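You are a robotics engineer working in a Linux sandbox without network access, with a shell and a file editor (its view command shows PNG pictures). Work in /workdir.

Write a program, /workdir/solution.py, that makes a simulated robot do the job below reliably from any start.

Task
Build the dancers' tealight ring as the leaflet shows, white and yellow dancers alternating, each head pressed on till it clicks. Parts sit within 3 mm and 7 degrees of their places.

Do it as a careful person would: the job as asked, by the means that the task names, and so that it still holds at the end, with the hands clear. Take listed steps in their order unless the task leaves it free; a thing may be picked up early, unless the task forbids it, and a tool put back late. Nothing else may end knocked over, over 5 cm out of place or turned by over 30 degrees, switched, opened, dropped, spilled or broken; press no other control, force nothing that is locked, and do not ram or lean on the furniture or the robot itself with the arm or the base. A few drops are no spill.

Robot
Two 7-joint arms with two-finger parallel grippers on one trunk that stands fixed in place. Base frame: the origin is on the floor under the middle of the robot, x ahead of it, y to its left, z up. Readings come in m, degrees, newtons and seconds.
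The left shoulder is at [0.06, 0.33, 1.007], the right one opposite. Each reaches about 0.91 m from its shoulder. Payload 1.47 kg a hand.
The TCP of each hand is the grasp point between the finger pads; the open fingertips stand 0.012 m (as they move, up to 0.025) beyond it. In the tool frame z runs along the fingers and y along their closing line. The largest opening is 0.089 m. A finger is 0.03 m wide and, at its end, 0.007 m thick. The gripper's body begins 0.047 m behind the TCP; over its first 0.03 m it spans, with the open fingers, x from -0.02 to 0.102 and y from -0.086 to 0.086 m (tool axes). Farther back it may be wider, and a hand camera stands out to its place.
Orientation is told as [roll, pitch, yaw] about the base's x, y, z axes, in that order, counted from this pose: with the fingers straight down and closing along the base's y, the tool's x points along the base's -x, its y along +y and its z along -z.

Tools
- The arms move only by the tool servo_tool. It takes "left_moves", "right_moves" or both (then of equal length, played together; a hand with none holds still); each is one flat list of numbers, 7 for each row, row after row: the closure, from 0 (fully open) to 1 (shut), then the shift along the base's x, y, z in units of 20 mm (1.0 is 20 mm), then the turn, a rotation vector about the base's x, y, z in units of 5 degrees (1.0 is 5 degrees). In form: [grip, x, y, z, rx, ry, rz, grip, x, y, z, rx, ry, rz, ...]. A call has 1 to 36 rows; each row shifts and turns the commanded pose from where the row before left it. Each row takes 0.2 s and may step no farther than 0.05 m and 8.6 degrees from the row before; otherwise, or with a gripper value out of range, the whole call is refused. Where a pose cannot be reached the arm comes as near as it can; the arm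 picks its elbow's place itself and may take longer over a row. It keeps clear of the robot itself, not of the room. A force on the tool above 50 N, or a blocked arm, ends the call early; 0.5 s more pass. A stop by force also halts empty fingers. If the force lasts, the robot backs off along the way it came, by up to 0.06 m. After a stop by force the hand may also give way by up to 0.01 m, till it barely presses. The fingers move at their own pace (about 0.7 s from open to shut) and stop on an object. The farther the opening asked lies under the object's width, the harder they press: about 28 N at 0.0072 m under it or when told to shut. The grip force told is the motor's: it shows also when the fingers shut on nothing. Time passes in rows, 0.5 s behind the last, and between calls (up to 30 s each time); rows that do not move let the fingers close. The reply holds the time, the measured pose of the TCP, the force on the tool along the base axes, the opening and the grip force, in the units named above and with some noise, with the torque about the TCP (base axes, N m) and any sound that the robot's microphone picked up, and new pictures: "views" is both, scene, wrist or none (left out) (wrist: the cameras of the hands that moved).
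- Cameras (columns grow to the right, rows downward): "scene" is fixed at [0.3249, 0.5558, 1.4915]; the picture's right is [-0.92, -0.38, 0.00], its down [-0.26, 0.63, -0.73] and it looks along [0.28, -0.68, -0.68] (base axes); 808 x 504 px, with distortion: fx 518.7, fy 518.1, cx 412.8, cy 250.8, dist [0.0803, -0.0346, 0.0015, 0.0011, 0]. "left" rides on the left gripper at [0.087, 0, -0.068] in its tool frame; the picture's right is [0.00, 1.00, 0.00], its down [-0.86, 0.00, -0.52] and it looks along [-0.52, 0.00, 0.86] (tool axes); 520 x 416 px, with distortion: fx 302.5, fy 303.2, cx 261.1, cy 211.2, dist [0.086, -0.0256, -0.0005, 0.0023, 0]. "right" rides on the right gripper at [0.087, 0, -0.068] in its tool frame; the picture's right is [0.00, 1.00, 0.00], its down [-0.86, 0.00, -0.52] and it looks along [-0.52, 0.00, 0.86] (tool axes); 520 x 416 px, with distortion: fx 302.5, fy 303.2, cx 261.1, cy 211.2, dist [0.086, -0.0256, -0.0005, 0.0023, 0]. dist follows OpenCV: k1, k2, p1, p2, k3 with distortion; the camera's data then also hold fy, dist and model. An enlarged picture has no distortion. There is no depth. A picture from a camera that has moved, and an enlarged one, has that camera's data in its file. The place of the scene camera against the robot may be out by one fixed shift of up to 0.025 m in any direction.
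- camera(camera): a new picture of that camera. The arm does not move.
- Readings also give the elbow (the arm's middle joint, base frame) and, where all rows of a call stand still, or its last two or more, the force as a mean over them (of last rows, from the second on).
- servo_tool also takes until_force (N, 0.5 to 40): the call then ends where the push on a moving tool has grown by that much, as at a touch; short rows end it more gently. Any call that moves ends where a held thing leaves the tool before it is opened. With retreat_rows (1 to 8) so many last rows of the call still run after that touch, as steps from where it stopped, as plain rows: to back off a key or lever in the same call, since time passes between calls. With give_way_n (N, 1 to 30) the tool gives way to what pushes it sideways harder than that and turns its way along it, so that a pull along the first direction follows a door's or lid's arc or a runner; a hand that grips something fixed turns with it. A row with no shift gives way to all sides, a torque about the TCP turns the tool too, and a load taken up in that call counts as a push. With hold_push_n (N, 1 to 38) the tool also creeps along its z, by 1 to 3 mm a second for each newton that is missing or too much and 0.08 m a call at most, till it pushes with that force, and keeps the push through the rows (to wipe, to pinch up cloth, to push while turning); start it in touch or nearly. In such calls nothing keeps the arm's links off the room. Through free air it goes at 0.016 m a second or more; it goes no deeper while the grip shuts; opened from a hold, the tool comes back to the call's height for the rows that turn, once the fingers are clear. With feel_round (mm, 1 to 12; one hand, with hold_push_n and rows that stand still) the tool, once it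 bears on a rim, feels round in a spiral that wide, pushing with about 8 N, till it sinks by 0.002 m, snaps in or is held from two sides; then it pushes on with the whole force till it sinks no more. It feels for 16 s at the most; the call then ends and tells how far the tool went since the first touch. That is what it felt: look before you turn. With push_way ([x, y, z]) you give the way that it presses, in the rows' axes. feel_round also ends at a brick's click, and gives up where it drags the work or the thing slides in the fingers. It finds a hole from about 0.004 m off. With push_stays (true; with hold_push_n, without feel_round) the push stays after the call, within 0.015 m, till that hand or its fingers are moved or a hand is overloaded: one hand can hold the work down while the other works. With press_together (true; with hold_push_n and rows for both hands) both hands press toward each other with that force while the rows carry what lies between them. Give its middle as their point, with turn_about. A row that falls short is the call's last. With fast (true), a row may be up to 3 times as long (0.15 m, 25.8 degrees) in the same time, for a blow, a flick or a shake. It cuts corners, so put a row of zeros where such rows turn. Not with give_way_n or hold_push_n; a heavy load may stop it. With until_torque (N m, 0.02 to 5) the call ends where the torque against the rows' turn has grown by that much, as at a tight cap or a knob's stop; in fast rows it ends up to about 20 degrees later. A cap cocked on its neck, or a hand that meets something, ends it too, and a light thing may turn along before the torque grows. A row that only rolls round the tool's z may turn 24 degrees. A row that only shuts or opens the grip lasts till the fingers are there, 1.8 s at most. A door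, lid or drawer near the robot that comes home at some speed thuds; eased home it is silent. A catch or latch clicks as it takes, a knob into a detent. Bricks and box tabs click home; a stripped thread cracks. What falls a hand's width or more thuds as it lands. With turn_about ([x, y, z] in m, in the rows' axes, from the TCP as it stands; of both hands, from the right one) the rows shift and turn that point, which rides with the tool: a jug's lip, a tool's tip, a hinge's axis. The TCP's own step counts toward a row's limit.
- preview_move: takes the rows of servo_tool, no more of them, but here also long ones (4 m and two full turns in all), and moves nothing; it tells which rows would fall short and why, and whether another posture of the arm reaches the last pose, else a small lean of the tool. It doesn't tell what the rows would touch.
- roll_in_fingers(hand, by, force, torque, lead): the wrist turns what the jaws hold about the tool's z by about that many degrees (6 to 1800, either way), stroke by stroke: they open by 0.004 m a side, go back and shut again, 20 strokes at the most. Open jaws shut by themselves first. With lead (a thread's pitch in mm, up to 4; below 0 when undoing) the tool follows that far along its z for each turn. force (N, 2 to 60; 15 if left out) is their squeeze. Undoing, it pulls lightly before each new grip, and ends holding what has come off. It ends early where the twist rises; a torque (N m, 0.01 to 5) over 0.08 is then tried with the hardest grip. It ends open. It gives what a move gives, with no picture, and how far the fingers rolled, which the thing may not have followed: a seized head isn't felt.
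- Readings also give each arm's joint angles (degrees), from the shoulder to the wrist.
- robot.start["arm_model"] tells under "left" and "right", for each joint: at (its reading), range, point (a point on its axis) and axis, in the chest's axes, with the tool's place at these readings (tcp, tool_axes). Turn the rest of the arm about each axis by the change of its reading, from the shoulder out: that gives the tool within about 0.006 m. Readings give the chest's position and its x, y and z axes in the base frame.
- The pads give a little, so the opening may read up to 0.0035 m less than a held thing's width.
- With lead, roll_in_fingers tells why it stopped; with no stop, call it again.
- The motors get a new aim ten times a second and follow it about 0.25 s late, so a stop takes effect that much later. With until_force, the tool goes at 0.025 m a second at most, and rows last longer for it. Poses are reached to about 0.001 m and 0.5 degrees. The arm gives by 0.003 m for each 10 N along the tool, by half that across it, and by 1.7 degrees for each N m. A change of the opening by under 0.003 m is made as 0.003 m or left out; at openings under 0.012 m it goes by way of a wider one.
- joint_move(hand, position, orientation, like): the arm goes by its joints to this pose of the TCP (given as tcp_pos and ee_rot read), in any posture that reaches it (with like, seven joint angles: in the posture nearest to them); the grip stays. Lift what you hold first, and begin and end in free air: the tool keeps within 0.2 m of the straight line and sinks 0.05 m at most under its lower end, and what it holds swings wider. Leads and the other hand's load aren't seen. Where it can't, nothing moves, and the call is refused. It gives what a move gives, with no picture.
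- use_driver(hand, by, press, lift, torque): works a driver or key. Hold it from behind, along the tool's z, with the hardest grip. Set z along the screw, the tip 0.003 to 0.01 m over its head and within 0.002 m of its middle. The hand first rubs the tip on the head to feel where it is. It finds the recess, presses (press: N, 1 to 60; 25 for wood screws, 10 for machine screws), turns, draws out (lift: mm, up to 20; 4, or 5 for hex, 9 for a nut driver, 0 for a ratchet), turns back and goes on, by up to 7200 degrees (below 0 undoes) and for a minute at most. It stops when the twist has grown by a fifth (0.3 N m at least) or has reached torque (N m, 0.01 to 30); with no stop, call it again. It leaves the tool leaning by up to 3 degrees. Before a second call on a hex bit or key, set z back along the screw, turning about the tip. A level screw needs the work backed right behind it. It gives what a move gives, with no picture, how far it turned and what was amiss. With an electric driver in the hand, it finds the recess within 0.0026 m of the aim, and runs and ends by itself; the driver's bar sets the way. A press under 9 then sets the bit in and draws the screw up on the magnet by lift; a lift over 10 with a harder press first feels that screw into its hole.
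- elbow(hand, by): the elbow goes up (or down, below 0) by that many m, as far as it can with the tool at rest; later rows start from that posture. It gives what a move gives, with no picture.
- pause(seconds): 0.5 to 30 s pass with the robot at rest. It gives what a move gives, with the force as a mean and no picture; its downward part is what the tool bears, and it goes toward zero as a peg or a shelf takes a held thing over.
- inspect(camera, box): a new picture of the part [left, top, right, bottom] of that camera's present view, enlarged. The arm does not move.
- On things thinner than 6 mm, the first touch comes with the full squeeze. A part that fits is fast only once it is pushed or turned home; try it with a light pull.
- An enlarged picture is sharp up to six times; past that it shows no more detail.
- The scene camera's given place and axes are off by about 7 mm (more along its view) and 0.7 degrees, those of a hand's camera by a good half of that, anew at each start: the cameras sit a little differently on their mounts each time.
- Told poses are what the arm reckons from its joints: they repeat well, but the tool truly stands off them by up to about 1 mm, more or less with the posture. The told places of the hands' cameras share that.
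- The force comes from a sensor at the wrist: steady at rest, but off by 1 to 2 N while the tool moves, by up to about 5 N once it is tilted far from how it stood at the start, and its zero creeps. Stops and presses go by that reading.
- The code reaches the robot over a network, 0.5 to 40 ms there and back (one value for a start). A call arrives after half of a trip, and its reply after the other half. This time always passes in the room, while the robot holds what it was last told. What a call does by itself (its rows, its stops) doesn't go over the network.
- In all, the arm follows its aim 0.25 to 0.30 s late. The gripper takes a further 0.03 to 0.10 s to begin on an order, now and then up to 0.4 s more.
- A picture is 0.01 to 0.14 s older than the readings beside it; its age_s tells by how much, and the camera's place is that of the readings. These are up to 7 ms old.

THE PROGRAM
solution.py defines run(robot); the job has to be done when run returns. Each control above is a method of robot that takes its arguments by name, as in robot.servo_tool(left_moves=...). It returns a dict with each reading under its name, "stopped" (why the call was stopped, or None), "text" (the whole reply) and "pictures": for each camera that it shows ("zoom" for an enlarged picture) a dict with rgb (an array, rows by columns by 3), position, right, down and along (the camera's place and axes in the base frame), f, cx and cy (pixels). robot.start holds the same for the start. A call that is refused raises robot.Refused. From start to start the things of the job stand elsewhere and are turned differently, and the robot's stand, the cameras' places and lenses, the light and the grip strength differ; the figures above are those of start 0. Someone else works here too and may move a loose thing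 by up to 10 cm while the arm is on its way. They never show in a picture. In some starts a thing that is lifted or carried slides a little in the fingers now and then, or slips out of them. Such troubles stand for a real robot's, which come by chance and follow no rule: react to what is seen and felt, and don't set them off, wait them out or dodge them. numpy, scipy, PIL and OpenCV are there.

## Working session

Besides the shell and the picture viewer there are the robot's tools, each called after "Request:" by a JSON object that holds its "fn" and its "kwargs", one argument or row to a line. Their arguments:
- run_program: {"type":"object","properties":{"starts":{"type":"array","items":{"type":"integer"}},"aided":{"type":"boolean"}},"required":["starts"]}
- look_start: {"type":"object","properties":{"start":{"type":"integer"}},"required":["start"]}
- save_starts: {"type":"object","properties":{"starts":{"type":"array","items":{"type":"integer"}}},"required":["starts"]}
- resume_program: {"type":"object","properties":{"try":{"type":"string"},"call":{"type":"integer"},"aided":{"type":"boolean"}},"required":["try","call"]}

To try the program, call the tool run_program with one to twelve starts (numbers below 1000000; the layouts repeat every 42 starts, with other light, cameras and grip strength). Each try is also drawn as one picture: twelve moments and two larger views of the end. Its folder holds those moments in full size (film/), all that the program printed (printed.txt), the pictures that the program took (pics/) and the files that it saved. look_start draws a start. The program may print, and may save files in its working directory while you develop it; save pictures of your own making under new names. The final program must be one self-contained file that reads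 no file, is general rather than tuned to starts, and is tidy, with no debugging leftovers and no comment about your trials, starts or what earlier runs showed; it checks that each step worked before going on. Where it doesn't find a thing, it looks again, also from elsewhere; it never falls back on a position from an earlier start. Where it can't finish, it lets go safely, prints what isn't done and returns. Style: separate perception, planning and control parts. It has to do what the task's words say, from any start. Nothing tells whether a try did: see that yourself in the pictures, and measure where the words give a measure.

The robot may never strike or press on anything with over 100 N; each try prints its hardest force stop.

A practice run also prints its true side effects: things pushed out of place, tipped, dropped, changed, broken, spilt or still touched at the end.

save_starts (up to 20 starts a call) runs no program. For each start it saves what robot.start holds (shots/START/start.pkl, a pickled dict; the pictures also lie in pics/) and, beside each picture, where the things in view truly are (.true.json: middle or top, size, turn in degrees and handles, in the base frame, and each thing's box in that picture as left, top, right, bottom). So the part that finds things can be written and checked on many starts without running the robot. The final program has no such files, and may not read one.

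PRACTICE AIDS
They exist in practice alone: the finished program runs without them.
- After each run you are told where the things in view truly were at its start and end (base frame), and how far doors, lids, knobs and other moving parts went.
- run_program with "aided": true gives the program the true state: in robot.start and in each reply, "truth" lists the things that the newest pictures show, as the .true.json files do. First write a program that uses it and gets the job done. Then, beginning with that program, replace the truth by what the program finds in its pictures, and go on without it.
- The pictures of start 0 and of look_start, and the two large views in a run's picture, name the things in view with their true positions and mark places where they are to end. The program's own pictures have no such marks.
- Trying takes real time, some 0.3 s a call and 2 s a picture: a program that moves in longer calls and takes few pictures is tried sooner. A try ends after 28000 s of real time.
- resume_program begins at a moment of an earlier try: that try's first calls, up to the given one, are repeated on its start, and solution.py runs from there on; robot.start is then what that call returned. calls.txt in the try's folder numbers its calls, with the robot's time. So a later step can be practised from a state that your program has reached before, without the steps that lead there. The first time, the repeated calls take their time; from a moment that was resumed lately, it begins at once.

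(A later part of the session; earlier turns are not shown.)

```bash
cd /workdir && cat src/f_plan.py
```

```text
# ======================================================================================
# Planning: postures, free space, viewpoints, grips and places to put things.
# ======================================================================================

Stand = collections.namedtuple("Stand", "pose angles")
Grip = collections.namedtuple("Grip", "tool width cost")
Approach = collections.namedtuple("Approach", "part tool hover cost")
Transfer = collections.namedtuple("Transfer", "arm grip opening pick put cost")


class Kinematics:
    """One arm's joints. Postures keep the elbow up, where it stays away from the wall."""

    FREE = [0, 1, 3, 4, 5, 6]
    SPARE_REACH, SPARE_ANGLE = 8 * MM, 8
    HOUSING = 0.058

    def __init__(self, start, hand):
        model = start["arm_model"][hand]
        chest = Pose(start["chest position"], np.array(start["chest axes"]).T)
        self.rest, self.limits = np.array(model["at"]), np.array(model["range"])
        self.points = chest.to_world(model["point"])
        self.axes = unit(np.array(model["axis"]) @ chest.rot.T)
        self.tool = chest @ Pose(model["tcp"], np.array(model["tool_axes"]).T)
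        self.shoulder, elbow, wrist = self.points[[1, 3, 5]]
        self.span = np.linalg.norm(elbow - self.shoulder) + np.linalg.norm(wrist - elbow)
        offset = self.tool.to_local(wrist)
        self.wrist_back, self.wrist_aside = -offset[2], np.hypot(*offset[:2])

    def chain(self, angles):
        """The tool's pose and each joint's point and axis."""
        rot, pos = np.eye(3), np.zeros(3)
        points, axes = np.empty((2, 7, 3))
        for k, change in enumerate(np.radians(angles - self.rest)):
            points[k], axes[k] = rot @ self.points[k] + pos, rot @ self.axes[k]
            rot = rot @ spin(self.axes[k] * change)
            pos = points[k] - rot @ self.points[k]
        return Pose(pos, rot) @ self.tool, points, axes

    def links(self, angles):
        """The middles of balls that cover the arm; the elbow's housing stands out sideways."""
        _, points, axes = self.chain(angles)
        housing, points = points[3] - self.HOUSING * axes[3], points[[1, 3, 5, 6]]
        return np.vstack([housing, points[1:], dotted(points[:-1], points[1:], 0.06)[0]])

    def reach_left(self, pose):
        shoulder = pose.to_local(self.shoulder)
        return self.span - np.hypot(np.hypot(*shoulder[:2]) - self.wrist_aside,
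                                    shoulder[2] + self.wrist_back)

    def solve(self, pose):
        """The joint angles for a pose, or None."""
        if self.reach_left(pose) < self.SPARE_REACH:
            return None
        sense = np.sign(self.axes[0, 2])
        outward = bearing(pose.pos - self.wrist_back * pose.axis - self.shoulder)
        roll = wrap(outward - bearing(swing_onto(pose.axis, -UP) @ pose.rot[:, 0]))
        lean = np.degrees(np.arctan2(pose.axis @ heading(outward), -pose.axis[2]))
        angles = np.array([sense * outward, 10, 0, 100, 0, 70 - lean, sense * roll])
        for _ in range(30):
            tool, points, axes = self.chain(angles)
            miss = np.append(pose.pos - tool.pos, 0.3 * np.radians(turn_between(tool.rot, pose.rot)))
            if np.abs(miss).max() < 1e-4:
                angles[6] = wrap(angles[6])
                inside = np.abs(angles - self.limits.mean(axis=1)) < np.ptp(self.limits, axis=1) / 2 \
                    - self.SPARE_ANGLE
                return angles if inside.all() and abs(angles[4]) < 100 else None
            slopes = np.vstack([np.cross(axes, tool.pos - points).T, 0.3 * axes.T])[:, self.FREE]
            step = np.linalg.solve(slopes.T @ slopes + 1e-5 * np.eye(6), slopes.T @ miss)
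            angles[self.FREE] += np.degrees(step * min(1, 0.4 / np.abs(step).max()))
        return None


class Space:
    """A map of how high things stand, widened by several margins."""

    MARGINS = np.array([2, 4, 8, 12, 18]) * MM
    AMPLE = 2
    LINK_SIDE, LINK_BELOW = 0.085, 0.065

    def __init__(self, table, things, least_height=0.0):
        heights = np.maximum(table.ground, np.float32(least_height))
        for thing in things:
            cloud = thing.cloud
            np.maximum.at(heights, map_cells(cloud), cloud[:, 2].astype(np.float32))

        def widened(margin):
            return cv2.dilate(heights, np.ones((2 * round(margin / CELL) + 1,) * 2, np.uint8))

        self.heights = np.array([widened(margin) for margin in self.MARGINS])
        self.for_links = widened(self.LINK_SIDE)

    def room(self, tool, opening):
        """How well a hand clears everything: from AMPLE down to 0, or -1 if it touches."""
        points, bulky = hand_points(round(opening, 3))
        points = tool.to_world(points)
        rows, columns = map_cells(points)
        for level in range(self.AMPLE, -1, -1):
            if (points[:, 2] > self.heights[level + 2 * bulky, rows, columns] + 1.2 * MM).all():
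                return level
        return -1

    def clears(self, points):
        return bool((points[:, 2] > self.heights[self.AMPLE][map_cells(points)]).all())

    def clears_links(self, links):
        return bool((links[:, 2] - self.LINK_BELOW > self.for_links[map_cells(links)]).all())


class Airway:
    """Where an arm may swing about freely: above all loose things, off leaflet, wall and robot."""

    SIGHT = turn(Y_AXIS, 9) @ CAMERA.axis

    def __init__(self, arm, space, other_links, opening, load=None):
        self.kinematics, self.space, self.other_links = arm.kinematics, space, other_links
        self.now, self.home, self.opening = arm.angles, arm.home.angles, opening
        self.load = np.empty((0, 3)) if load is None else load.cloud[::7]

    def allows(self, tool, angles, level=Space.AMPLE):
        links = self.kinematics.links(angles)
        gaps = np.linalg.norm(np.vstack([links, tool.pos])[:, None] - self.other_links, axis=2)
        return (self.space.room(tool, self.opening) >= level and self.space.clears_links(links)
                and self.space.clears(tool.to_world(self.load)) and gaps.min() > 0.19)

    def stand(self, tool):
        """The tool's pose with its posture, if the arm may be there."""
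        angles = self.kinematics.solve(tool)
        return Stand(tool, angles) if angles is not None and self.allows(tool, angles) else None

    def is_open(self, start, end):
        count = int(np.abs(end - start)[:6].max() / 2.5 + abs(end - start)[6] / 12) + 3
        return all(self.allows(self.kinematics.chain(angles)[0], angles, level=1)
                   for angles in np.linspace(start, end, count)[1:-1])

    def route(self, goal):
        """Stands that lead to the goal; the arm draws up toward its rest as far as need be."""
        folding = np.array([0, 1, 1, 1, 1, 1, 0])
        for share in (0, 0.12, 0.3, 0.6, 1):
            first, last = (angles + share * folding * (self.home - angles)
                           for angles in (self.now, goal.angles))
            for stops in ([(first + last) / 2], [first, last]) if share else ([],):
                way = [self.now, *stops, goal.angles]
                if all(self.is_open(a, b) for a, b in zip(way, way[1:])):
                    return [Stand(self.kinematics.chain(stop)[0], stop) for stop in stops] + [goal]
        raise Trouble("there is no free way for the arm")

    def lift(self, tool):
        """How far the hand must rise for itself and its load to be well above all loose things."""
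        points = np.vstack([hand_points(round(self.opening, 3))[0], self.load])
        return CLUTTER + 14 * MM - tool.to_world(points)[:, 2].min()

    def hover(self, tool):
        """A stand above a working pose, drawn in a little if the arm is too short."""
        above = tool.shifted(UP * max(self.lift(tool), 0.01))
        inward = unit(at_height(self.kinematics.shoulder - tool.pos, 0))
        stands = (self.stand(above.shifted(inward * pull * MM)) for pull in (0, 10, 20, 30))
        return next((stand for stand in stands if stand), None)

    def aimed(self, point, rots, distance):
        """The first stand, of the hand turned in these ways, that has a point in clear view."""
        stands = (self.stand(Pose(point - rot @ (CAMERA.pos + self.SIGHT * distance), rot))
                  for rot in rots)
        return next((stand for stand in stands if stand), None)

    def viewpoint(self, point, way, distance):
        """A stand from which the camera sees a point from the given direction."""
        rot = swing_onto(FINGERS_DOWN @ self.SIGHT, -way) @ FINGERS_DOWN
        rots = sorted((turn(way, roll) @ rot for roll in range(0, 360, 20)), key=lambda rot: rot[2, 2])
        return self.aimed(point, [rot for rot in rots if rot[2, 2] < -0.45], distance)

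    def effort(self, stand, after=None):
        change = stand.angles - (after.angles if after else self.now)
        return float(np.abs(change * (1, 1, 1, 1, 1, 0.7, 0.3)).max())


def level_tool(side, pitch):
    """The hand pointing down with its camera to one side, then pitched to raise the camera."""
    return turn(UP, side - 180) @ turn(Y_AXIS, pitch) @ FINGERS_DOWN


def elbow_grips():
    """Ways to hold a dancer from elbow to elbow, with a corner of each fingertip if it lies."""
    result, width = [], Dancer.ELBOWS[0] * 2
    for pitch, sense in itertools.product((0, 15, 30, 40, 50, 60, 75, 90), (1, -1)):
        rot = level_tool(90, sense * pitch)
        on_pads = np.array([13 * MM * sense * (30 <= pitch < 90), 0, fingertips(width) - 1.5 * MM])
        tool = Pose(UP * (Dancer.ELBOWS[1] - 6 * MM * (pitch < 30)) - rot @ on_pads, rot)
        if pitch >= 30:
            points, bulky = hand_points(round(width, 3))
            toward = np.sign(tool.axis[1])
            foremost = (toward * tool.to_world(points[~bulky])[:, 1]).max()
            tool = tool.shifted(Y_AXIS * toward * (2.4 * MM - foremost))
        result.append(Grip(tool, width, 30 + 0.3 * abs(pitch - 60) * (pitch >= 30)))
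    return result


@functools.lru_cache(maxsize=None)
def grips(shape):
    """Ways to hold a part across its axis or by its faces, the surest first.

    Each names a point on the axis, how far behind the fingertips it lies on the pads,
    how far off their middle, and the hand's pitch. The disc is held between rim and recess.
    """
    if shape is DISC:
        width = 61 * MM
        return [Grip(Pose((0, 49 * MM, 10.5 * MM + fingertips(width)), FINGERS_DOWN), width, 0)]
    width = Dancer.THICKNESS if isinstance(shape, Dancer) else shape.width
    pitches = (0, 15, 30, 45, 55, -15, -30, -45, -55)
    spots, asides, pitches = {
        HEAD: ([(9.5, 6.5), (9.5, 4), (7, 4), (12, 4)], (0, 5, -5, 8, -8), pitches + (60, 65)),
        HOLDER: ([(18, 6), (12, 6)], (0, 6, -6), pitches),
        TEALIGHT: ([(20, 5), (14, 6)], (0, 6, -6), pitches),
        TUBE: ([(60, 14), (45, 14)], (0,), pitches),
    }.get(shape, ([(66, 9)], (0,), (0, 12, 24, 45, -12, -24, -45)))
    result = elbow_grips() if isinstance(shape, Dancer) else []
    for (rank, (height, depth)), aside, pitch in itertools.product(enumerate(spots), asides, pitches):
        rot = level_tool(180, pitch)
        on_pads = np.array([aside * MM, 0, fingertips(width) - depth * MM])
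        result.append(Grip(Pose(UP * height * MM - rot @ on_pads, rot), width,
                           10 * rank + 2 * abs(aside) + 0.1 * abs(pitch)))
    if isinstance(shape, Round):
        result += [grip._replace(tool=grip.tool.turned(turn(X_AXIS, 180), shape.middle)) for grip in result]
    return sorted(result, key=lambda grip: grip.cost)


def depth_in_hand(shape, grip, back):
    """How far the hand must draw back, in a direction of the part's frame, to be clear of it."""
    hand = grip.tool.to_world(hand_points(round(grip.width, 3))[0])
    return (shape.cloud @ back).max() - (hand @ back).min() + 2 * MM


def alike_poses(shape, pose):
    """The poses in which a part looks and fits the same."""
    if isinstance(shape, Dancer):
        return [pose, pose @ Pose(rot=turn(UP, 180))]
    level = np.cross(pose.axis, UP)
    start = bearing(level @ pose.rot) + 90 if np.linalg.norm(level) > 0.05 else 0
    return [pose @ Pose(rot=turn(UP, start + yaw)) for yaw in range(0, 360, 15)]


def is_handy(tool):
    """Whether a hand points down, by 22 degrees at least, with its fingers about level."""
    return tool.rot[2, 2] < -0.375 and abs(tool.rot[2, 1]) < 0.4


def best_approach(airway, space, parts, grip, gap):
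    """The easiest way to have the hand, with this grip, at one of the part's rated poses."""
    kinematics, rated = airway.kinematics, []
    for part, extra in parts:
        tool = part @ grip.tool
        if not is_handy(tool) or kinematics.reach_left(tool) < kinematics.SPARE_REACH:
            continue
        tilt, reach = angle_between(tool.axis, -UP), kinematics.reach_left(tool)
        room = space.room(tool, grip.width + 2 * gap)
        if room >= 0 and space.room(tool, grip.width) >= 0:
            roll = abs(wrap(bearing(tool.pos - kinematics.shoulder) - bearing(tool.rot[:, 0])))
            cost = (extra + 0.6 * tilt + 15 * (Space.AMPLE - room) + max(0, 0.03 - reach) / MM
                    + 0.03 * roll + 0.5 * max(0, roll - 140) + 40 * abs(tool.rot[2, 1]))
            cost += 20 * max(0, -tool.pos[1] * np.sign(kinematics.shoulder[1]))
            rated.append((cost, len(rated), part, tool))
    for cost, _, part, tool in sorted(rated)[:12]:
        angles = kinematics.solve(tool)
        if angles is None or not space.clears_links(kinematics.links(angles)):
            continue
        hover = airway.hover(tool)
        if hover and np.abs(hover.angles - angles).max() < 45:
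            return Approach(part, tool, hover, cost)
    return None


def elbow_room(shape):
    """How far from the disc's middle a loose part must lie for the hand to get at it."""
    return DISC.width / 2 + shape.width / 2 + 16 * MM


class Planner:
    """Chooses arms, viewpoints, grips and places for the scene as it is known."""

    RELEASE = 5 * MM

    def __init__(self, scene, arms):
        self.scene, self.arms = scene, arms
        self.sky = Space(scene.table, [scene.leaflet] if scene.leaflet else [], CLUTTER)
        self.dice, self.restlessness = np.random.default_rng(0), 0

    def whim(self):
        """A chance cost, raised after failures so that other ways get tried."""
        return self.restlessness * self.dice.random()

    def space(self, but=None):
        return Space(self.scene.table, self.scene.things(but))

    def airway(self, arm, opening=WIDEST, load=None):
        other = next(other for other in self.arms if other is not arm)
        resting = np.vstack([other.kinematics.links(other.home.angles),
                             other.home.pose.to_world([np.zeros(3), CAMERA.pos])])
        return Airway(arm, self.sky, resting, opening, load)

    def present_airway(self, arm):
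        return self.airway(arm, arm.opening, arm.held and arm.held.part)

    def arms_for(self, point):
        return sorted(self.arms, key=lambda arm: apart(arm.kinematics.shoulder, point))

    def all_round(self, arm, point, distances=(0.22, 0.28, 0.34)):
        """Stands that show a point with the hand turned every way, from near and far."""
        airway, stands = self.present_airway(arm), []
        outward = bearing(point - arm.kinematics.shoulder)
        for k, roll in enumerate((-150, -90, -30, 30, 90, 150)):
            pitches = ((0, 15, 30, 45, 60), (45, 30, 60, 15, 0))[k % 2]
            choices = (airway.aimed(point, [turn(heading(outward - 90), lean) @ level_tool(outward + roll, pitch)
                                            for pitch in pitches], distance)
                       for lean in (0, 20, 35) for distance in distances[::(1, -1, 1)[k % 3]])
            stands.append(next((stand for stand in choices if stand), None))
        return [stand for stand in stands if stand]

    def lookouts(self, arm, thing, sides, distance, slant=38):
        """The stands, by side, from which nothing hides a thing."""
        airway, space, stands = self.present_airway(arm), self.space(but=thing), {}
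        for side in sides:
            way = np.sin(np.radians(slant)) * heading(side) + np.cos(np.radians(slant)) * UP
            if space.clears(thing.middle + way * np.arange(0.02, distance, 4 * MM)[:, None]):
                stands[side] = airway.viewpoint(thing.middle, way, distance)
        return {side: stand for side, stand in stands.items() if stand}

    def two_lookouts(self, thing, distances=(0.23, 0.30)):
        """An arm and two stands that show a thing from sides about square to each other."""
        sides = np.arange(0, 360, 30)
        if isinstance(thing.shape, Dancer):
            sides = bearing(thing.pose.rot[:, 0]) + np.arange(45, 360, 90)
        best = None
        for distance, slant in ((distances[0], 38), (distances[1], 38), (distances[1], 20)):
            for arm in self.arms_for(thing.middle):
                airway = self.present_airway(arm)
                stands = self.lookouts(arm, thing, sides, distance, slant)
                for a, b in itertools.permutations(stands, 2):
                    skew = abs(abs(wrap(a - b)) - 90)
                    effort = airway.effort(stands[a]) + airway.effort(stands[b], after=stands[a])
                    cost = 10 * skew + effort + 300 * (38 - slant) / 18 + 4 * self.whim()
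                    if best is None or cost < best[0]:
                        best = cost, arm, [stands[a], stands[b]]
                if best and best[0] < 300:
                    return best[1:]
        if best is None:
            raise Trouble(f"the {thing.shape.name} cannot be seen from near")
        return best[1:]

    def end_lookouts(self, head):
        """An arm and a stand for each end of a lying head that can be seen squarely."""
        result = []
        for outward in (head.pose.axis, -head.pose.axis):
            sides = bearing(outward) + np.array([0, 20, -20])
            choices = ((arm, stand) for slant in (55, 42) for arm in self.arms_for(head.middle)
                       for stand in self.lookouts(arm, head, sides, 0.23, slant).values())
            result += itertools.islice(choices, 1)
        return result

    def onto_seat(self, seat):
        """Rated poses at a seat; the tealight is let go a little before it is home."""
        poses = alike_poses(seat.shape, self.scene.at_seat(seat).pose)
        lifts = (6, 9, 12) if seat.shape is TEALIGHT else (0,)
        targets = [(pose.shifted(UP * lift * MM), 4 * lift + self.whim())
                   for pose in poses for lift in lifts]
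        return lambda grip: targets

    def onto_table(self, shape, rots, spots):
        """Rated poses on free spots, raised as far as the fingers need to clear the table."""
        def targets(grip):
            result = []
            for rot in rots:
                if not is_handy(Pose(rot=rot) @ grip.tool):
                    continue
                pose = shape.resting(rot)
                lowest = (pose @ grip.tool).to_world(hand_points(round(grip.width, 3))[0])[:, 2].min()
                lift = max(0, 1.5 * MM - lowest)
                if lift < 8 * MM:
                    result += [(pose.shifted(spot + UP * lift), 8 * lift / MM + 3 * rank + self.whim())
                               for rank, spot in enumerate(spots)]
            return result
        return targets

    def onto_free_spots(self, part, kept_clear):
        """Sets of targets on the table: upright ones, then lying ones that can be stood up later."""
        shape, space, spots = part.shape, self.space(but=part), self.free_spots(part, kept_clear)
        upright = self.onto_table(shape, [turn(UP, yaw) for yaw in range(0, 360, 30)], spots)
        yield upright
        ways = sorted(range(-150, 181, 30), key=lambda way: abs(way) + self.whim())
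        for spot, way in itertools.product(spots, ways):
            rot = turn(UP, way - 90) @ turn(X_AXIS, 90)
            if self.transfer(Thing(shape, shape.resting(rot).shifted(spot)), upright, space):
                rolls = (0, 180) if isinstance(shape, Dancer) else (90, 270)
                yield self.onto_table(shape, [rot @ turn(UP, roll) for roll in rolls], [spot])

    def placing(self, arm, shape, grip, targets, space):
        airway = self.airway(arm, grip.width + 2 * self.RELEASE, Thing(shape, grip.tool.inverse()))
        return best_approach(airway, space, targets(grip), grip, self.RELEASE)

    def transfer(self, part, targets, space=None):
        """The easiest way for either arm to carry a part to one of the targets, or None."""
        space, best = space or self.space(but=part), None
        starts = [(pose, self.whim()) for pose in alike_poses(part.shape, part.pose)]
        fitting = [grip for grip in grips(part.shape) if any(is_handy(pose @ grip.tool) for pose, _ in starts)
                   and any(is_handy(pose @ grip.tool) for pose, _ in targets(grip))]
        for gap in (10 * MM, 5 * MM, 3 * MM):
            for grip, arm in itertools.product(fitting, self.arms_for(part.middle)):
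                bound = best.cost - grip.cost if best else np.inf
                if bound <= 0:
                    break
                opening = grip.width + 2 * gap
                airway = self.airway(arm, opening, Thing(part.shape, grip.tool.inverse()))
                pick = best_approach(airway, space, starts, grip, gap)
                put = pick and pick.cost < bound and self.placing(arm, part.shape, grip, targets, space)
                if put and pick.cost + put.cost < bound:
                    best = Transfer(arm, grip, opening, pick, put, grip.cost + pick.cost + put.cost)
            if best:
                return best
        return None

    def shifting(self, place):
        """A way to carry the disc to a place without turning it."""
        disc, (grip,), gap = self.scene.disc, grips(DISC), 8.5 * MM
        space, choices = self.space(but=disc), []
        for arm, pose, flip in itertools.product(self.arms, alike_poses(DISC, disc.pose), (0, 180)):
            held = grip._replace(tool=grip.tool @ Pose(rot=turn(UP, flip)))
            airway = self.airway(arm, grip.width + 2 * gap)
            pick = best_approach(airway, space, [(pose, 0)], held, gap)
            put = pick and best_approach(airway, space, [(Pose(place, pose.rot), 0)], held, gap)
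            if put:
                choices.append(Transfer(arm, held, grip.width + 2 * gap, pick, put, pick.cost + put.cost))
        if not choices:
            raise Trouble("no hand can move the disc")
        return min(choices, key=lambda transfer: transfer.cost)

    def pressing(self, seat):
        """An arm and its approach for bearing straight down on a head with the shut fingertips."""
        head, space, choices = self.scene.at_seat(seat), self.space(), []
        grip = Grip(Pose(UP * (HEAD.height + 4 * MM + fingertips(0)), FINGERS_DOWN), 0, 0)
        for arm in self.arms:
            poses = [(pose, 0.1 * np.linalg.norm(turn_between(arm.pose.rot, pose.rot @ FINGERS_DOWN))
                      + 30 * apart(arm.pose.pos, pose.pos) + self.whim())
                     for pose in alike_poses(HEAD, head.pose)]
            approach = best_approach(self.airway(arm, 0.03), space, poses, grip, 0)
            if approach:
                choices.append((approach.cost, len(choices), arm, approach))
        if not choices:
            raise Trouble("no hand reaches a head to press it on")
        return min(choices)[2:]

    def free_spots(self, part, kept_clear):
        """Level places within easy reach where a part can stand on its own, the best first."""
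        table, radius = self.scene.table, max(part.shape.width, part.shape.height) / 2
        size = 2 * int((radius + 14 * MM) / CELL) + 1
        level = cv2.morphologyEx(table.ground, cv2.MORPH_GRADIENT, np.ones((size, size), np.uint8)) < MM
        inland = cv2.distanceTransform(table.top.astype(np.uint8), cv2.DIST_L2, 5) * CELL
        empty = (self.space(but=part).heights[0] < MAT + 2 * MM).astype(np.uint8)
        gap = cv2.distanceTransform(empty, cv2.DIST_L2, 5) * CELL - radius
        reach = np.min([np.linalg.norm((MAP - arm.kinematics.shoulder)[..., :2], axis=-1)
                        for arm in self.arms], axis=0)
        good = level & (table.ground < MAT + MM) & (inland > 0.06) & (gap > 0.02)
        for point in kept_clear:
            good &= np.linalg.norm((MAP - point)[..., :2], axis=-1) > elbow_room(part.shape) + 0.03
        cost = (0.2 * np.linalg.norm((MAP - part.middle)[..., :2], axis=-1) + 3 * np.maximum(0, 0.07 - gap)
                + 2 * np.maximum(0, abs(reach - 0.5) - 0.08) + np.maximum(0, 0.12 - inland))
        spots = [Thing(part.shape, Pose(point + UP * z), -price) for point, z, price
                 in zip(*(field[good][::7] for field in (MAP, table.ground, cost)))]
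        return [spot.pose.pos for spot in distinct(spots, 3, 0.05)]

    def disc_place(self):
        """Where the disc should stand so that the hands reach all its slots."""
        table, disc = self.scene.table, self.scene.disc

        slots = np.array([disc.pose.rot @ slot.pose.pos for slot in SLOTS])

        def spare(points, arm):
            far = np.linalg.norm((points[..., None, :] + slots - arm.shoulder)[..., :2], axis=-1).max(axis=-1)
            return arm.span + arm.wrist_aside - far

        def strain(points):
            left, right = (spare(points, arm.kinematics) for arm in self.arms)
            return 10 * np.maximum(0, 0.04 - left) + 2 * np.maximum(0, 0.02 - right)

        if strain(disc.middle) < 0.1:
            return disc.pose.pos
        bare = (table.top & (table.ground < TABLE + MM)).astype(np.uint8)
        points = MAP[cv2.distanceTransform(bare, cv2.DIST_L2, 5) * CELL > DISC.width / 2 + 10 * MM][::7]
        points = np.vstack([points + UP * TABLE, disc.pose.pos])
        moved = np.linalg.norm(points - disc.pose.pos, axis=1)
        cost = strain(points) + 0.3 * moved + 0.05 * (moved > MM)
        for part in self.scene.loose:
            gap = np.linalg.norm((points - part.middle)[:, :2], axis=1) - elbow_room(part.shape)
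            cost += (gap < 0) * (10 if isinstance(part.shape, Dancer) else 0.04)
        return points[cost.argmin()]
```

```bash
cd /workdir && cat src/h_job.py
```

```text
# ======================================================================================
# The job: the leaflet's steps, each checked before the next.
# ======================================================================================

class Job:
    SETBACKS, FAILURES_IN_A_ROW, PRESSES = 30, 10, 3
    SHOTS = {"left": [(0.44, 0.33), (0.70, 0.33)],
             "right": [(0.44, -0.325), (0.70, -0.325), (0.70, 0.0), (0.46, 0.0)]}

    def __init__(self, robot):
        self.arms = [Arm(robot, hand) for hand in ("left", "right")]
        self.scene = self.planner = None
        self.surveys = self.setbacks = self.failures = 0
        self.acquainted = self.unsure = self.has_room = False
        self.lost = None
        self.unpressed, self.clicked, self.doubted = [], set(), set()

    def count_failures(self, count):
        self.failures = count
        if self.planner:
            self.planner.restlessness = 25 * max(0, count - 1)

    # Getting about

    def rise(self, arm):
        """Draws a hand straight up out of the things on the table."""
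        airway = self.planner.present_airway(arm)
        lift = airway.lift(arm.pose)
        if lift > 6 * MM:
            hover = airway.hover(arm.pose)
            arm.move(hover.pose if hover else arm.pose.shifted(UP * lift), within=6 * MM)

    def fly(self, arm, stand):
        self.rise(arm)
        shift, twist = arm.misses(stand.pose)
        if shift > 3 * MM or twist > 2:
            for stop in self.planner.present_airway(arm).route(stand):
                arm.swing(stop)

    def travel(self, arm, stand):
        """Takes one arm to a stand, with the other out of its way."""
        for other in self.arms:
            if other is not arm:
                self.fly(other, other.home)
        self.fly(arm, stand)

    # Looking

    def survey(self):
        """Pictures of the whole table from high above; each time from slightly elsewhere."""
        offset = (X_AXIS + UP) * 0.02 * (self.surveys % 3) + UP * 1.2
        self.surveys += 1
        rot, views = level_tool(0, 31), []
        for arm in self.arms:
            for x, y in self.SHOTS[arm.hand]:
                tool = Pose(offset + (x, y, 0) - rot @ CAMERA.pos, rot)
                angles = arm.kinematics.solve(tool)
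                if angles is not None:
                    arm.swing(Stand(tool, angles))
                    views.append(arm.look())
            arm.swing(arm.home)
        return views

    def get_to_know(self):
        """Maps the table, finds the disc, sets both cameras right on it and lists the parts."""
        for arm in self.arms:
            if self.planner:
                self.fly(arm, arm.home)
            else:
                arm.swing(arm.home)
        views = self.survey()
        for arm in self.arms:
            learn_table_tint([view for view in views if view.eye is arm.eye])
        self.scene = Scene(views)
        self.scene.find_disc(views)
        self.planner = Planner(self.scene, self.arms)
        for arm in reversed(self.arms):
            stands = self.planner.all_round(arm, self.scene.disc.middle)
            self.scene.disc = calibrate(self.looks(arm, stands), self.scene.disc)
        self.scene.table = Table(views)
        self.take_stock(views)

    def looks(self, arm, stands, *enlarged):
        views = []
        for stand in stands:
            self.travel(arm, stand)
            views.append(arm.look(*enlarged))
        if not views:
            raise Trouble(f"the {arm.hand} camera has nowhere to look from")
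        return views

    def take_stock(self, views):
        """Lists the loose parts; what is not found standing is sought toppled as well."""
        scene, table = self.scene, self.scene.table
        scene.loose, parts, aslant = [], [], []
        if scene.needed(WHITE) + scene.needed(YELLOW):
            arm, sides = self.planner.arms_for(table.rack)[0], (150, 180, 210, 120, 240)
            stands = self.planner.lookouts(arm, Thing(WHITE, Pose(table.rack)), sides, 0.34, 35)
            aslant = self.looks(arm, list(stands.values())[:3])
        for shape in (HOLDER, TEALIGHT, TUBE, WHITE, YELLOW, HEAD):
            where = (views, table.low, table.high)
            racked = (aslant, table.rack - 0.2, table.rack + 0.2)
            found = scene.sought(shape, *(racked if isinstance(shape, Dancer) else where), False)
            if shape is self.lost or len(found) < scene.needed(shape):
                found += scene.sought(shape, *where, True)
                if isinstance(shape, Dancer):
                    found += scene.sought(shape, *racked, True) + scene.sought(shape, *where, False)
            parts += found
        scene.list_loose(parts)

    def check_ring(self):
        """Looks the ring over from two sides and notes which parts sit in their places."""
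        scene = self.scene
        above = Thing(TUBE, scene.disc.pose.shifted(UP * 0.06))
        arm, stands = self.planner.two_lookouts(above, distances=(0.26, 0.32))
        views = self.looks(arm, stands, scene.disc.middle + UP * 0.04, 0.22)
        scene.follow_disc(views)
        for seat in SEATS:
            if seat not in scene.filled:
                if seat.base in (None, *scene.filled) and scene.holds(seat, views, SURE):
                    self.tick_off(seat)
            elif not scene.is_shaded(seat) and not scene.holds(seat, views):
                self.strike_off(seat)

    def tick_off(self, seat):
        self.scene.filled.append(seat)
        if seat in PEGS and seat not in self.clicked:
            self.unpressed += [seat] * self.PRESSES

    def strike_off(self, seat):
        self.scene.filled.remove(seat)
        self.unpressed = [other for other in self.unpressed if other is not seat]
        self.doubted.add(seat)

    def examine(self, part):
        """Looks at a loose part from two sides; gives it as it really lies, or None."""
        arm, stands = self.planner.two_lookouts(part)
        views = self.looks(arm, stands, part.middle, part.shape.height + 0.045)
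        seen = self.scene.studied(part, views)
        if seen.score < SURE:
            seen = None
        elif seen.shape is HEAD:
            for arm, stand in self.planner.end_lookouts(seen) if abs(seen.lean - 90) < 45 else ():
                views += self.looks(arm, [stand], seen.middle, 0.06)
            seen = with_hole_known(seen, views)
        self.scene.replace(part, seen)
        return seen

    def choose(self, shape):
        """The likeliest loose part of a kind, examined."""
        while True:
            parts = [part for part in self.scene.loose if part.shape is shape]
            if not parts:
                raise Trouble(f"no loose {shape.name} is in sight", shape)
            part = self.examine(max(parts, key=lambda part: part.score + 0.1 * (part.lean < 20)))
            if part:
                return part

    def check_grip(self, arm, view):
        """Finds how the held part lies in the fingers."""
        part = in_hand(arm.load(), view)
        arm.held = arm.held._replace(part=Thing(part.shape, arm.pose.inverse() @ part.pose, part.score))

    # Handling

    def pick(self, part, transfer):
        arm, grip, approach = transfer.arm, transfer.grip, transfer.pick
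        shape, pose = part.shape, part.pose
        turned = pose.inverse() @ approach.part
        back = pose.axis if part.lean < 25 else UP
        back = back * depth_in_hand(shape, grip, back @ approach.part.rot)
        self.rise(arm)
        arm.open_to(transfer.opening)
        self.travel(arm, approach.hover)
        for near in (False, True):
            if near:
                arm.move((pose @ turned @ grip.tool).shifted(back + UP * 8 * MM))
            view = arm.look(pose.to_world(shape.middle), shape.height + shape.width + 0.02)
            pose = self.scene.confirmed(part, pose, view)
        pose = pose @ turned
        arm.move((pose @ grip.tool).shifted(back), within=1.5 * MM)
        arm.move(pose @ grip.tool, guarded=True, within=1.5 * MM)
        arm.shut()
        if abs(arm.opening + MM - grip.width) > 3 * MM:
            arm.open_to(transfer.opening)
            raise Trouble(f"the fingers did not close on the {shape.name}")
        arm.held = Held(Thing(shape, squared(arm.pose.inverse() @ pose, shape)), arm.opening)
        self.scene.replace(part)
        if shape is not DISC:
            arm.line(arm.pose.shifted(UP * 0.015), pace=4 * MM)
            self.rise(arm)
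            self.check_grip(arm, arm.look(arm.load().middle, shape.height + shape.width))

    def let_go(self, arm, opening):
        arm.open_to(opening)
        arm.move(arm.pose.shifted(UP * 0.02), within=6 * MM)

    def set_down(self, arm, approach):
        """Stands the held part on the table."""
        self.travel(arm, approach.hover)
        shape = arm.held.part.shape
        self.check_grip(arm, arm.look(arm.load().middle, shape.height + shape.width))
        tool = approach.part @ arm.held.part.pose.inverse()
        arm.move(tool.shifted(UP * 6 * MM))
        arm.line(tool, touch=3)
        part = Thing(shape, approach.part, 1.0)
        arm.open_to(arm.opening + 5 * MM)
        self.let_go(arm, arm.opening + 6 * MM)
        self.scene.loose.append(part)
        return part

    def put_aside(self, part, kept_clear):
        """Moves a part to a free spot within easy reach, upright or at least on its side."""
        for targets in self.planner.onto_free_spots(part, kept_clear):
            transfer = self.planner.transfer(part, targets)
            if transfer:
                self.pick(part, transfer)
                return self.set_down(transfer.arm, transfer.put)
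        raise Trouble(f"no hand can take the {part.shape.name}")

    def make_room(self):
        """Clears the space round the disc and brings the disc within reach of the hands."""
        scene = self.scene
        start, place = scene.disc.pose.pos, self.planner.disc_place()
        way = np.linspace(start, place, 5)
        for part in list(scene.loose):
            if part.shape not in (WHITE, YELLOW) and \
                    min(apart(part.middle, point) for point in way) < elbow_room(part.shape):
                part = self.examine(part)
                if part:
                    self.put_aside(part, way)
        if apart(start, place) > MM and not scene.filled:
            self.move_disc(place)

    def move_disc(self, place):
        disc = self.scene.disc
        transfer = self.planner.shifting(place)
        arm = transfer.arm
        self.pick(disc, transfer)
        lift = UP * 12 * MM
        shift = at_height(place - disc.pose.pos, 0)
        arm.line(arm.pose.shifted(lift), pace=4 * MM)
        arm.move(arm.pose.shifted(shift))
        arm.press(3, 1.6)
        self.scene.disc = Thing(DISC, disc.pose.shifted(shift))
        arm.open_to(transfer.opening)
        self.rise(arm)
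        self.scene.follow_disc([arm.look()])

    def insert(self, arm, seat, approach):
        """Takes the held part to its seat, looking at both on the way down, and lets it in."""
        scene, shape = self.scene, seat.shape
        self.travel(arm, approach.hover)
        turned = Pose(rot=scene.at_seat(seat).pose.rot.T @ approach.part.rot)
        for height in (0.016, 2.5 * MM):
            view = arm.look()
            self.check_grip(arm, view)
            goal = scene.aim(seat, view, arm.load()) @ turned
            arm.move(goal.shifted(UP * (seat.depth + height)) @ arm.held.part.pose.inverse(),
                     guarded=height < 0.01, within=MM if height < 0.01 else 2.5 * MM)

        def missing():
            return arm.load().pose.pos[2] - goal.pos[2]

        clicks = arm.clicks
        arm.press(3 if shape is HEAD else 5, (2.0 if shape is HEAD else 1.2) + 50 * seat.depth)
        if missing() > seat.depth - 3 * MM:
            arm.press(6, 0.4, feel_round=4)
        if missing() > seat.depth - 3 * MM:
            raise Trouble(f"the {shape.name} does not go in")
        if shape is not TEALIGHT and missing() > 2.5 * MM:
            arm.press(10, 1.0)
        self.let_go(arm, arm.opening + 2 * Planner.RELEASE + MM)
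        self.clicked.discard(seat)
        self.tick_off(seat)
        if arm.clicks > clicks:
            self.note_click(seat)
        scene.loose = [part for part in scene.loose if scene.needed(part.shape)]
        self.rise(arm)
        self.check_seat(seat, [arm.look(scene.at_seat(seat).middle, shape.height + shape.width + 0.02)])

    def check_seat(self, seat, views):
        if not self.scene.holds(seat, views):
            self.strike_off(seat)
            raise Trouble(f"the {seat.shape.name} does not sit in its place", seat.shape)
        self.count_failures(0)

    def click(self, seat):
        """Presses a head on with the shut fingertips."""
        arm, approach = self.planner.pressing(seat)
        self.travel(arm, approach.hover)
        arm.shut()
        before = self.scene.at_seat(seat).middle
        self.scene.follow_disc([arm.look()])
        arm.move(approach.tool.shifted(self.scene.at_seat(seat).middle - before), guarded=True, within=MM)
        self.unpressed.remove(seat)
        if arm.press_till_click():
            self.note_click(seat)

    def note_click(self, seat):
        self.clicked.add(seat)
        self.unpressed = [other for other in self.unpressed if other is not seat]

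    def fill(self, seat):
        """One of the leaflet's steps; a part that cannot go straight to its seat is set right first."""
        part = self.choose(seat.shape)
        transfer = self.planner.transfer(part, self.planner.onto_seat(seat))
        if transfer is None:
            self.put_aside(part, [self.scene.disc.middle])
            self.count_failures(self.failures + 1)
        else:
            self.pick(part, transfer)
            self.insert(transfer.arm, seat, transfer.put)

    def carry_on(self, arm):
        """Goes on with a part that is still in the hand after a setback."""
        part, planner, seat = arm.load(), self.planner, self.scene.empty_seats()[0]
        put = (seat.shape is part.shape and self.failures % 2 and self.has_room
               and planner.placing(arm, part.shape, arm.grip(), planner.onto_seat(seat), planner.space()))
        if put:
            self.insert(arm, seat, put)
        else:
            self.unload(arm)

    def unload(self, arm):
        """Sets the held part down on a free spot."""
        part, planner = arm.load(), self.planner
        for targets in planner.onto_free_spots(part, [self.scene.disc.middle]):
            put = planner.placing(arm, part.shape, arm.grip(), targets, planner.space())
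            if put:
                return self.set_down(arm, put)
        raise Trouble(f"there is no place to put the {part.shape.name}")

    def look_again(self):
        """After a setback: hands out of the way, then a new look at whatever may have changed."""
        scene, before = self.scene, self.scene.disc
        for arm in self.arms:
            self.rise(arm)
        arm = next((arm for arm in self.arms if arm.held), None)
        if arm:
            stands = self.planner.all_round(arm, before.middle, distances=(0.38, 0.34))
            scene.find_disc(self.looks(arm, stands[2:3] or stands[:1]))
        else:
            for arm in self.arms:
                self.fly(arm, arm.home)
            views = self.survey()
            scene.find_disc(views)
            self.check_ring()
            self.take_stock(views)
            scene.loose += [Thing(seat.shape, scene.at_seat(seat).pose, 1.0)
                            for seat in scene.empty_seats() if seat in self.doubted]
            self.doubted.clear()
        self.has_room = self.has_room and apart(before.middle, scene.disc.middle) < 0.02

    def step(self):
        """Does the next thing that is needed; tells whether there was any."""
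        holding = next((arm for arm in self.arms if arm.held), None)
        if not self.acquainted:
            self.get_to_know()
            self.acquainted, self.unsure = True, False
        elif self.unsure:
            self.look_again()
            self.unsure = False
        elif holding:
            self.carry_on(holding)
        elif not self.has_room:
            self.make_room()
            self.has_room = True
        elif self.unpressed:
            self.click(self.unpressed[0])
        elif self.scene.empty_seats():
            self.fill(self.scene.empty_seats()[0])
        else:
            self.check_ring()
            if self.scene.empty_seats():
                raise Trouble("a part has left its place")
            return False
        return True

    def withdraw(self, arm):
        """Puts down whatever a hand still holds and takes the hand clear of the table."""
        if arm.held:
            try:
                self.unload(arm)
            except Trouble:
                arm.lower_and_open()
        if self.planner:
            self.fly(arm, arm.home)

    def report(self, checked):
        empty = self.scene.empty_seats() if self.scene else SEATS
        for name, count in collections.Counter(seat.shape.name for seat in empty).items():
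            print(f"Not done: {count} x {name} still to be fitted.")
        silent = [seat for seat in PEGS if seat not in empty and seat not in self.clicked]
        if silent:
            print(f"Not done: {len(silent)} x head not heard to click.")
        if not empty and not silent:
            print("The ring is built." if checked else "Not done: the last check of the ring.")

    def work(self):
        done = False
        while not done and self.setbacks < self.SETBACKS and self.failures < self.FAILURES_IN_A_ROW:
            try:
                done = not self.step()
            except Trouble as trouble:
                print(f"Setback: {trouble}.")
                self.setbacks += 1
                self.count_failures(self.failures + 1)
                self.unsure = True
                self.lost = trouble.shape or self.lost
        for arm in sorted(self.arms, key=lambda arm: arm.held is not None):
            try:
                self.withdraw(arm)
            except Trouble as trouble:
                print(f"Not done: the {arm.hand} hand is not back at rest, as {trouble}.")
        self.report(done)


def run(robot):
    Job(robot).work()
```

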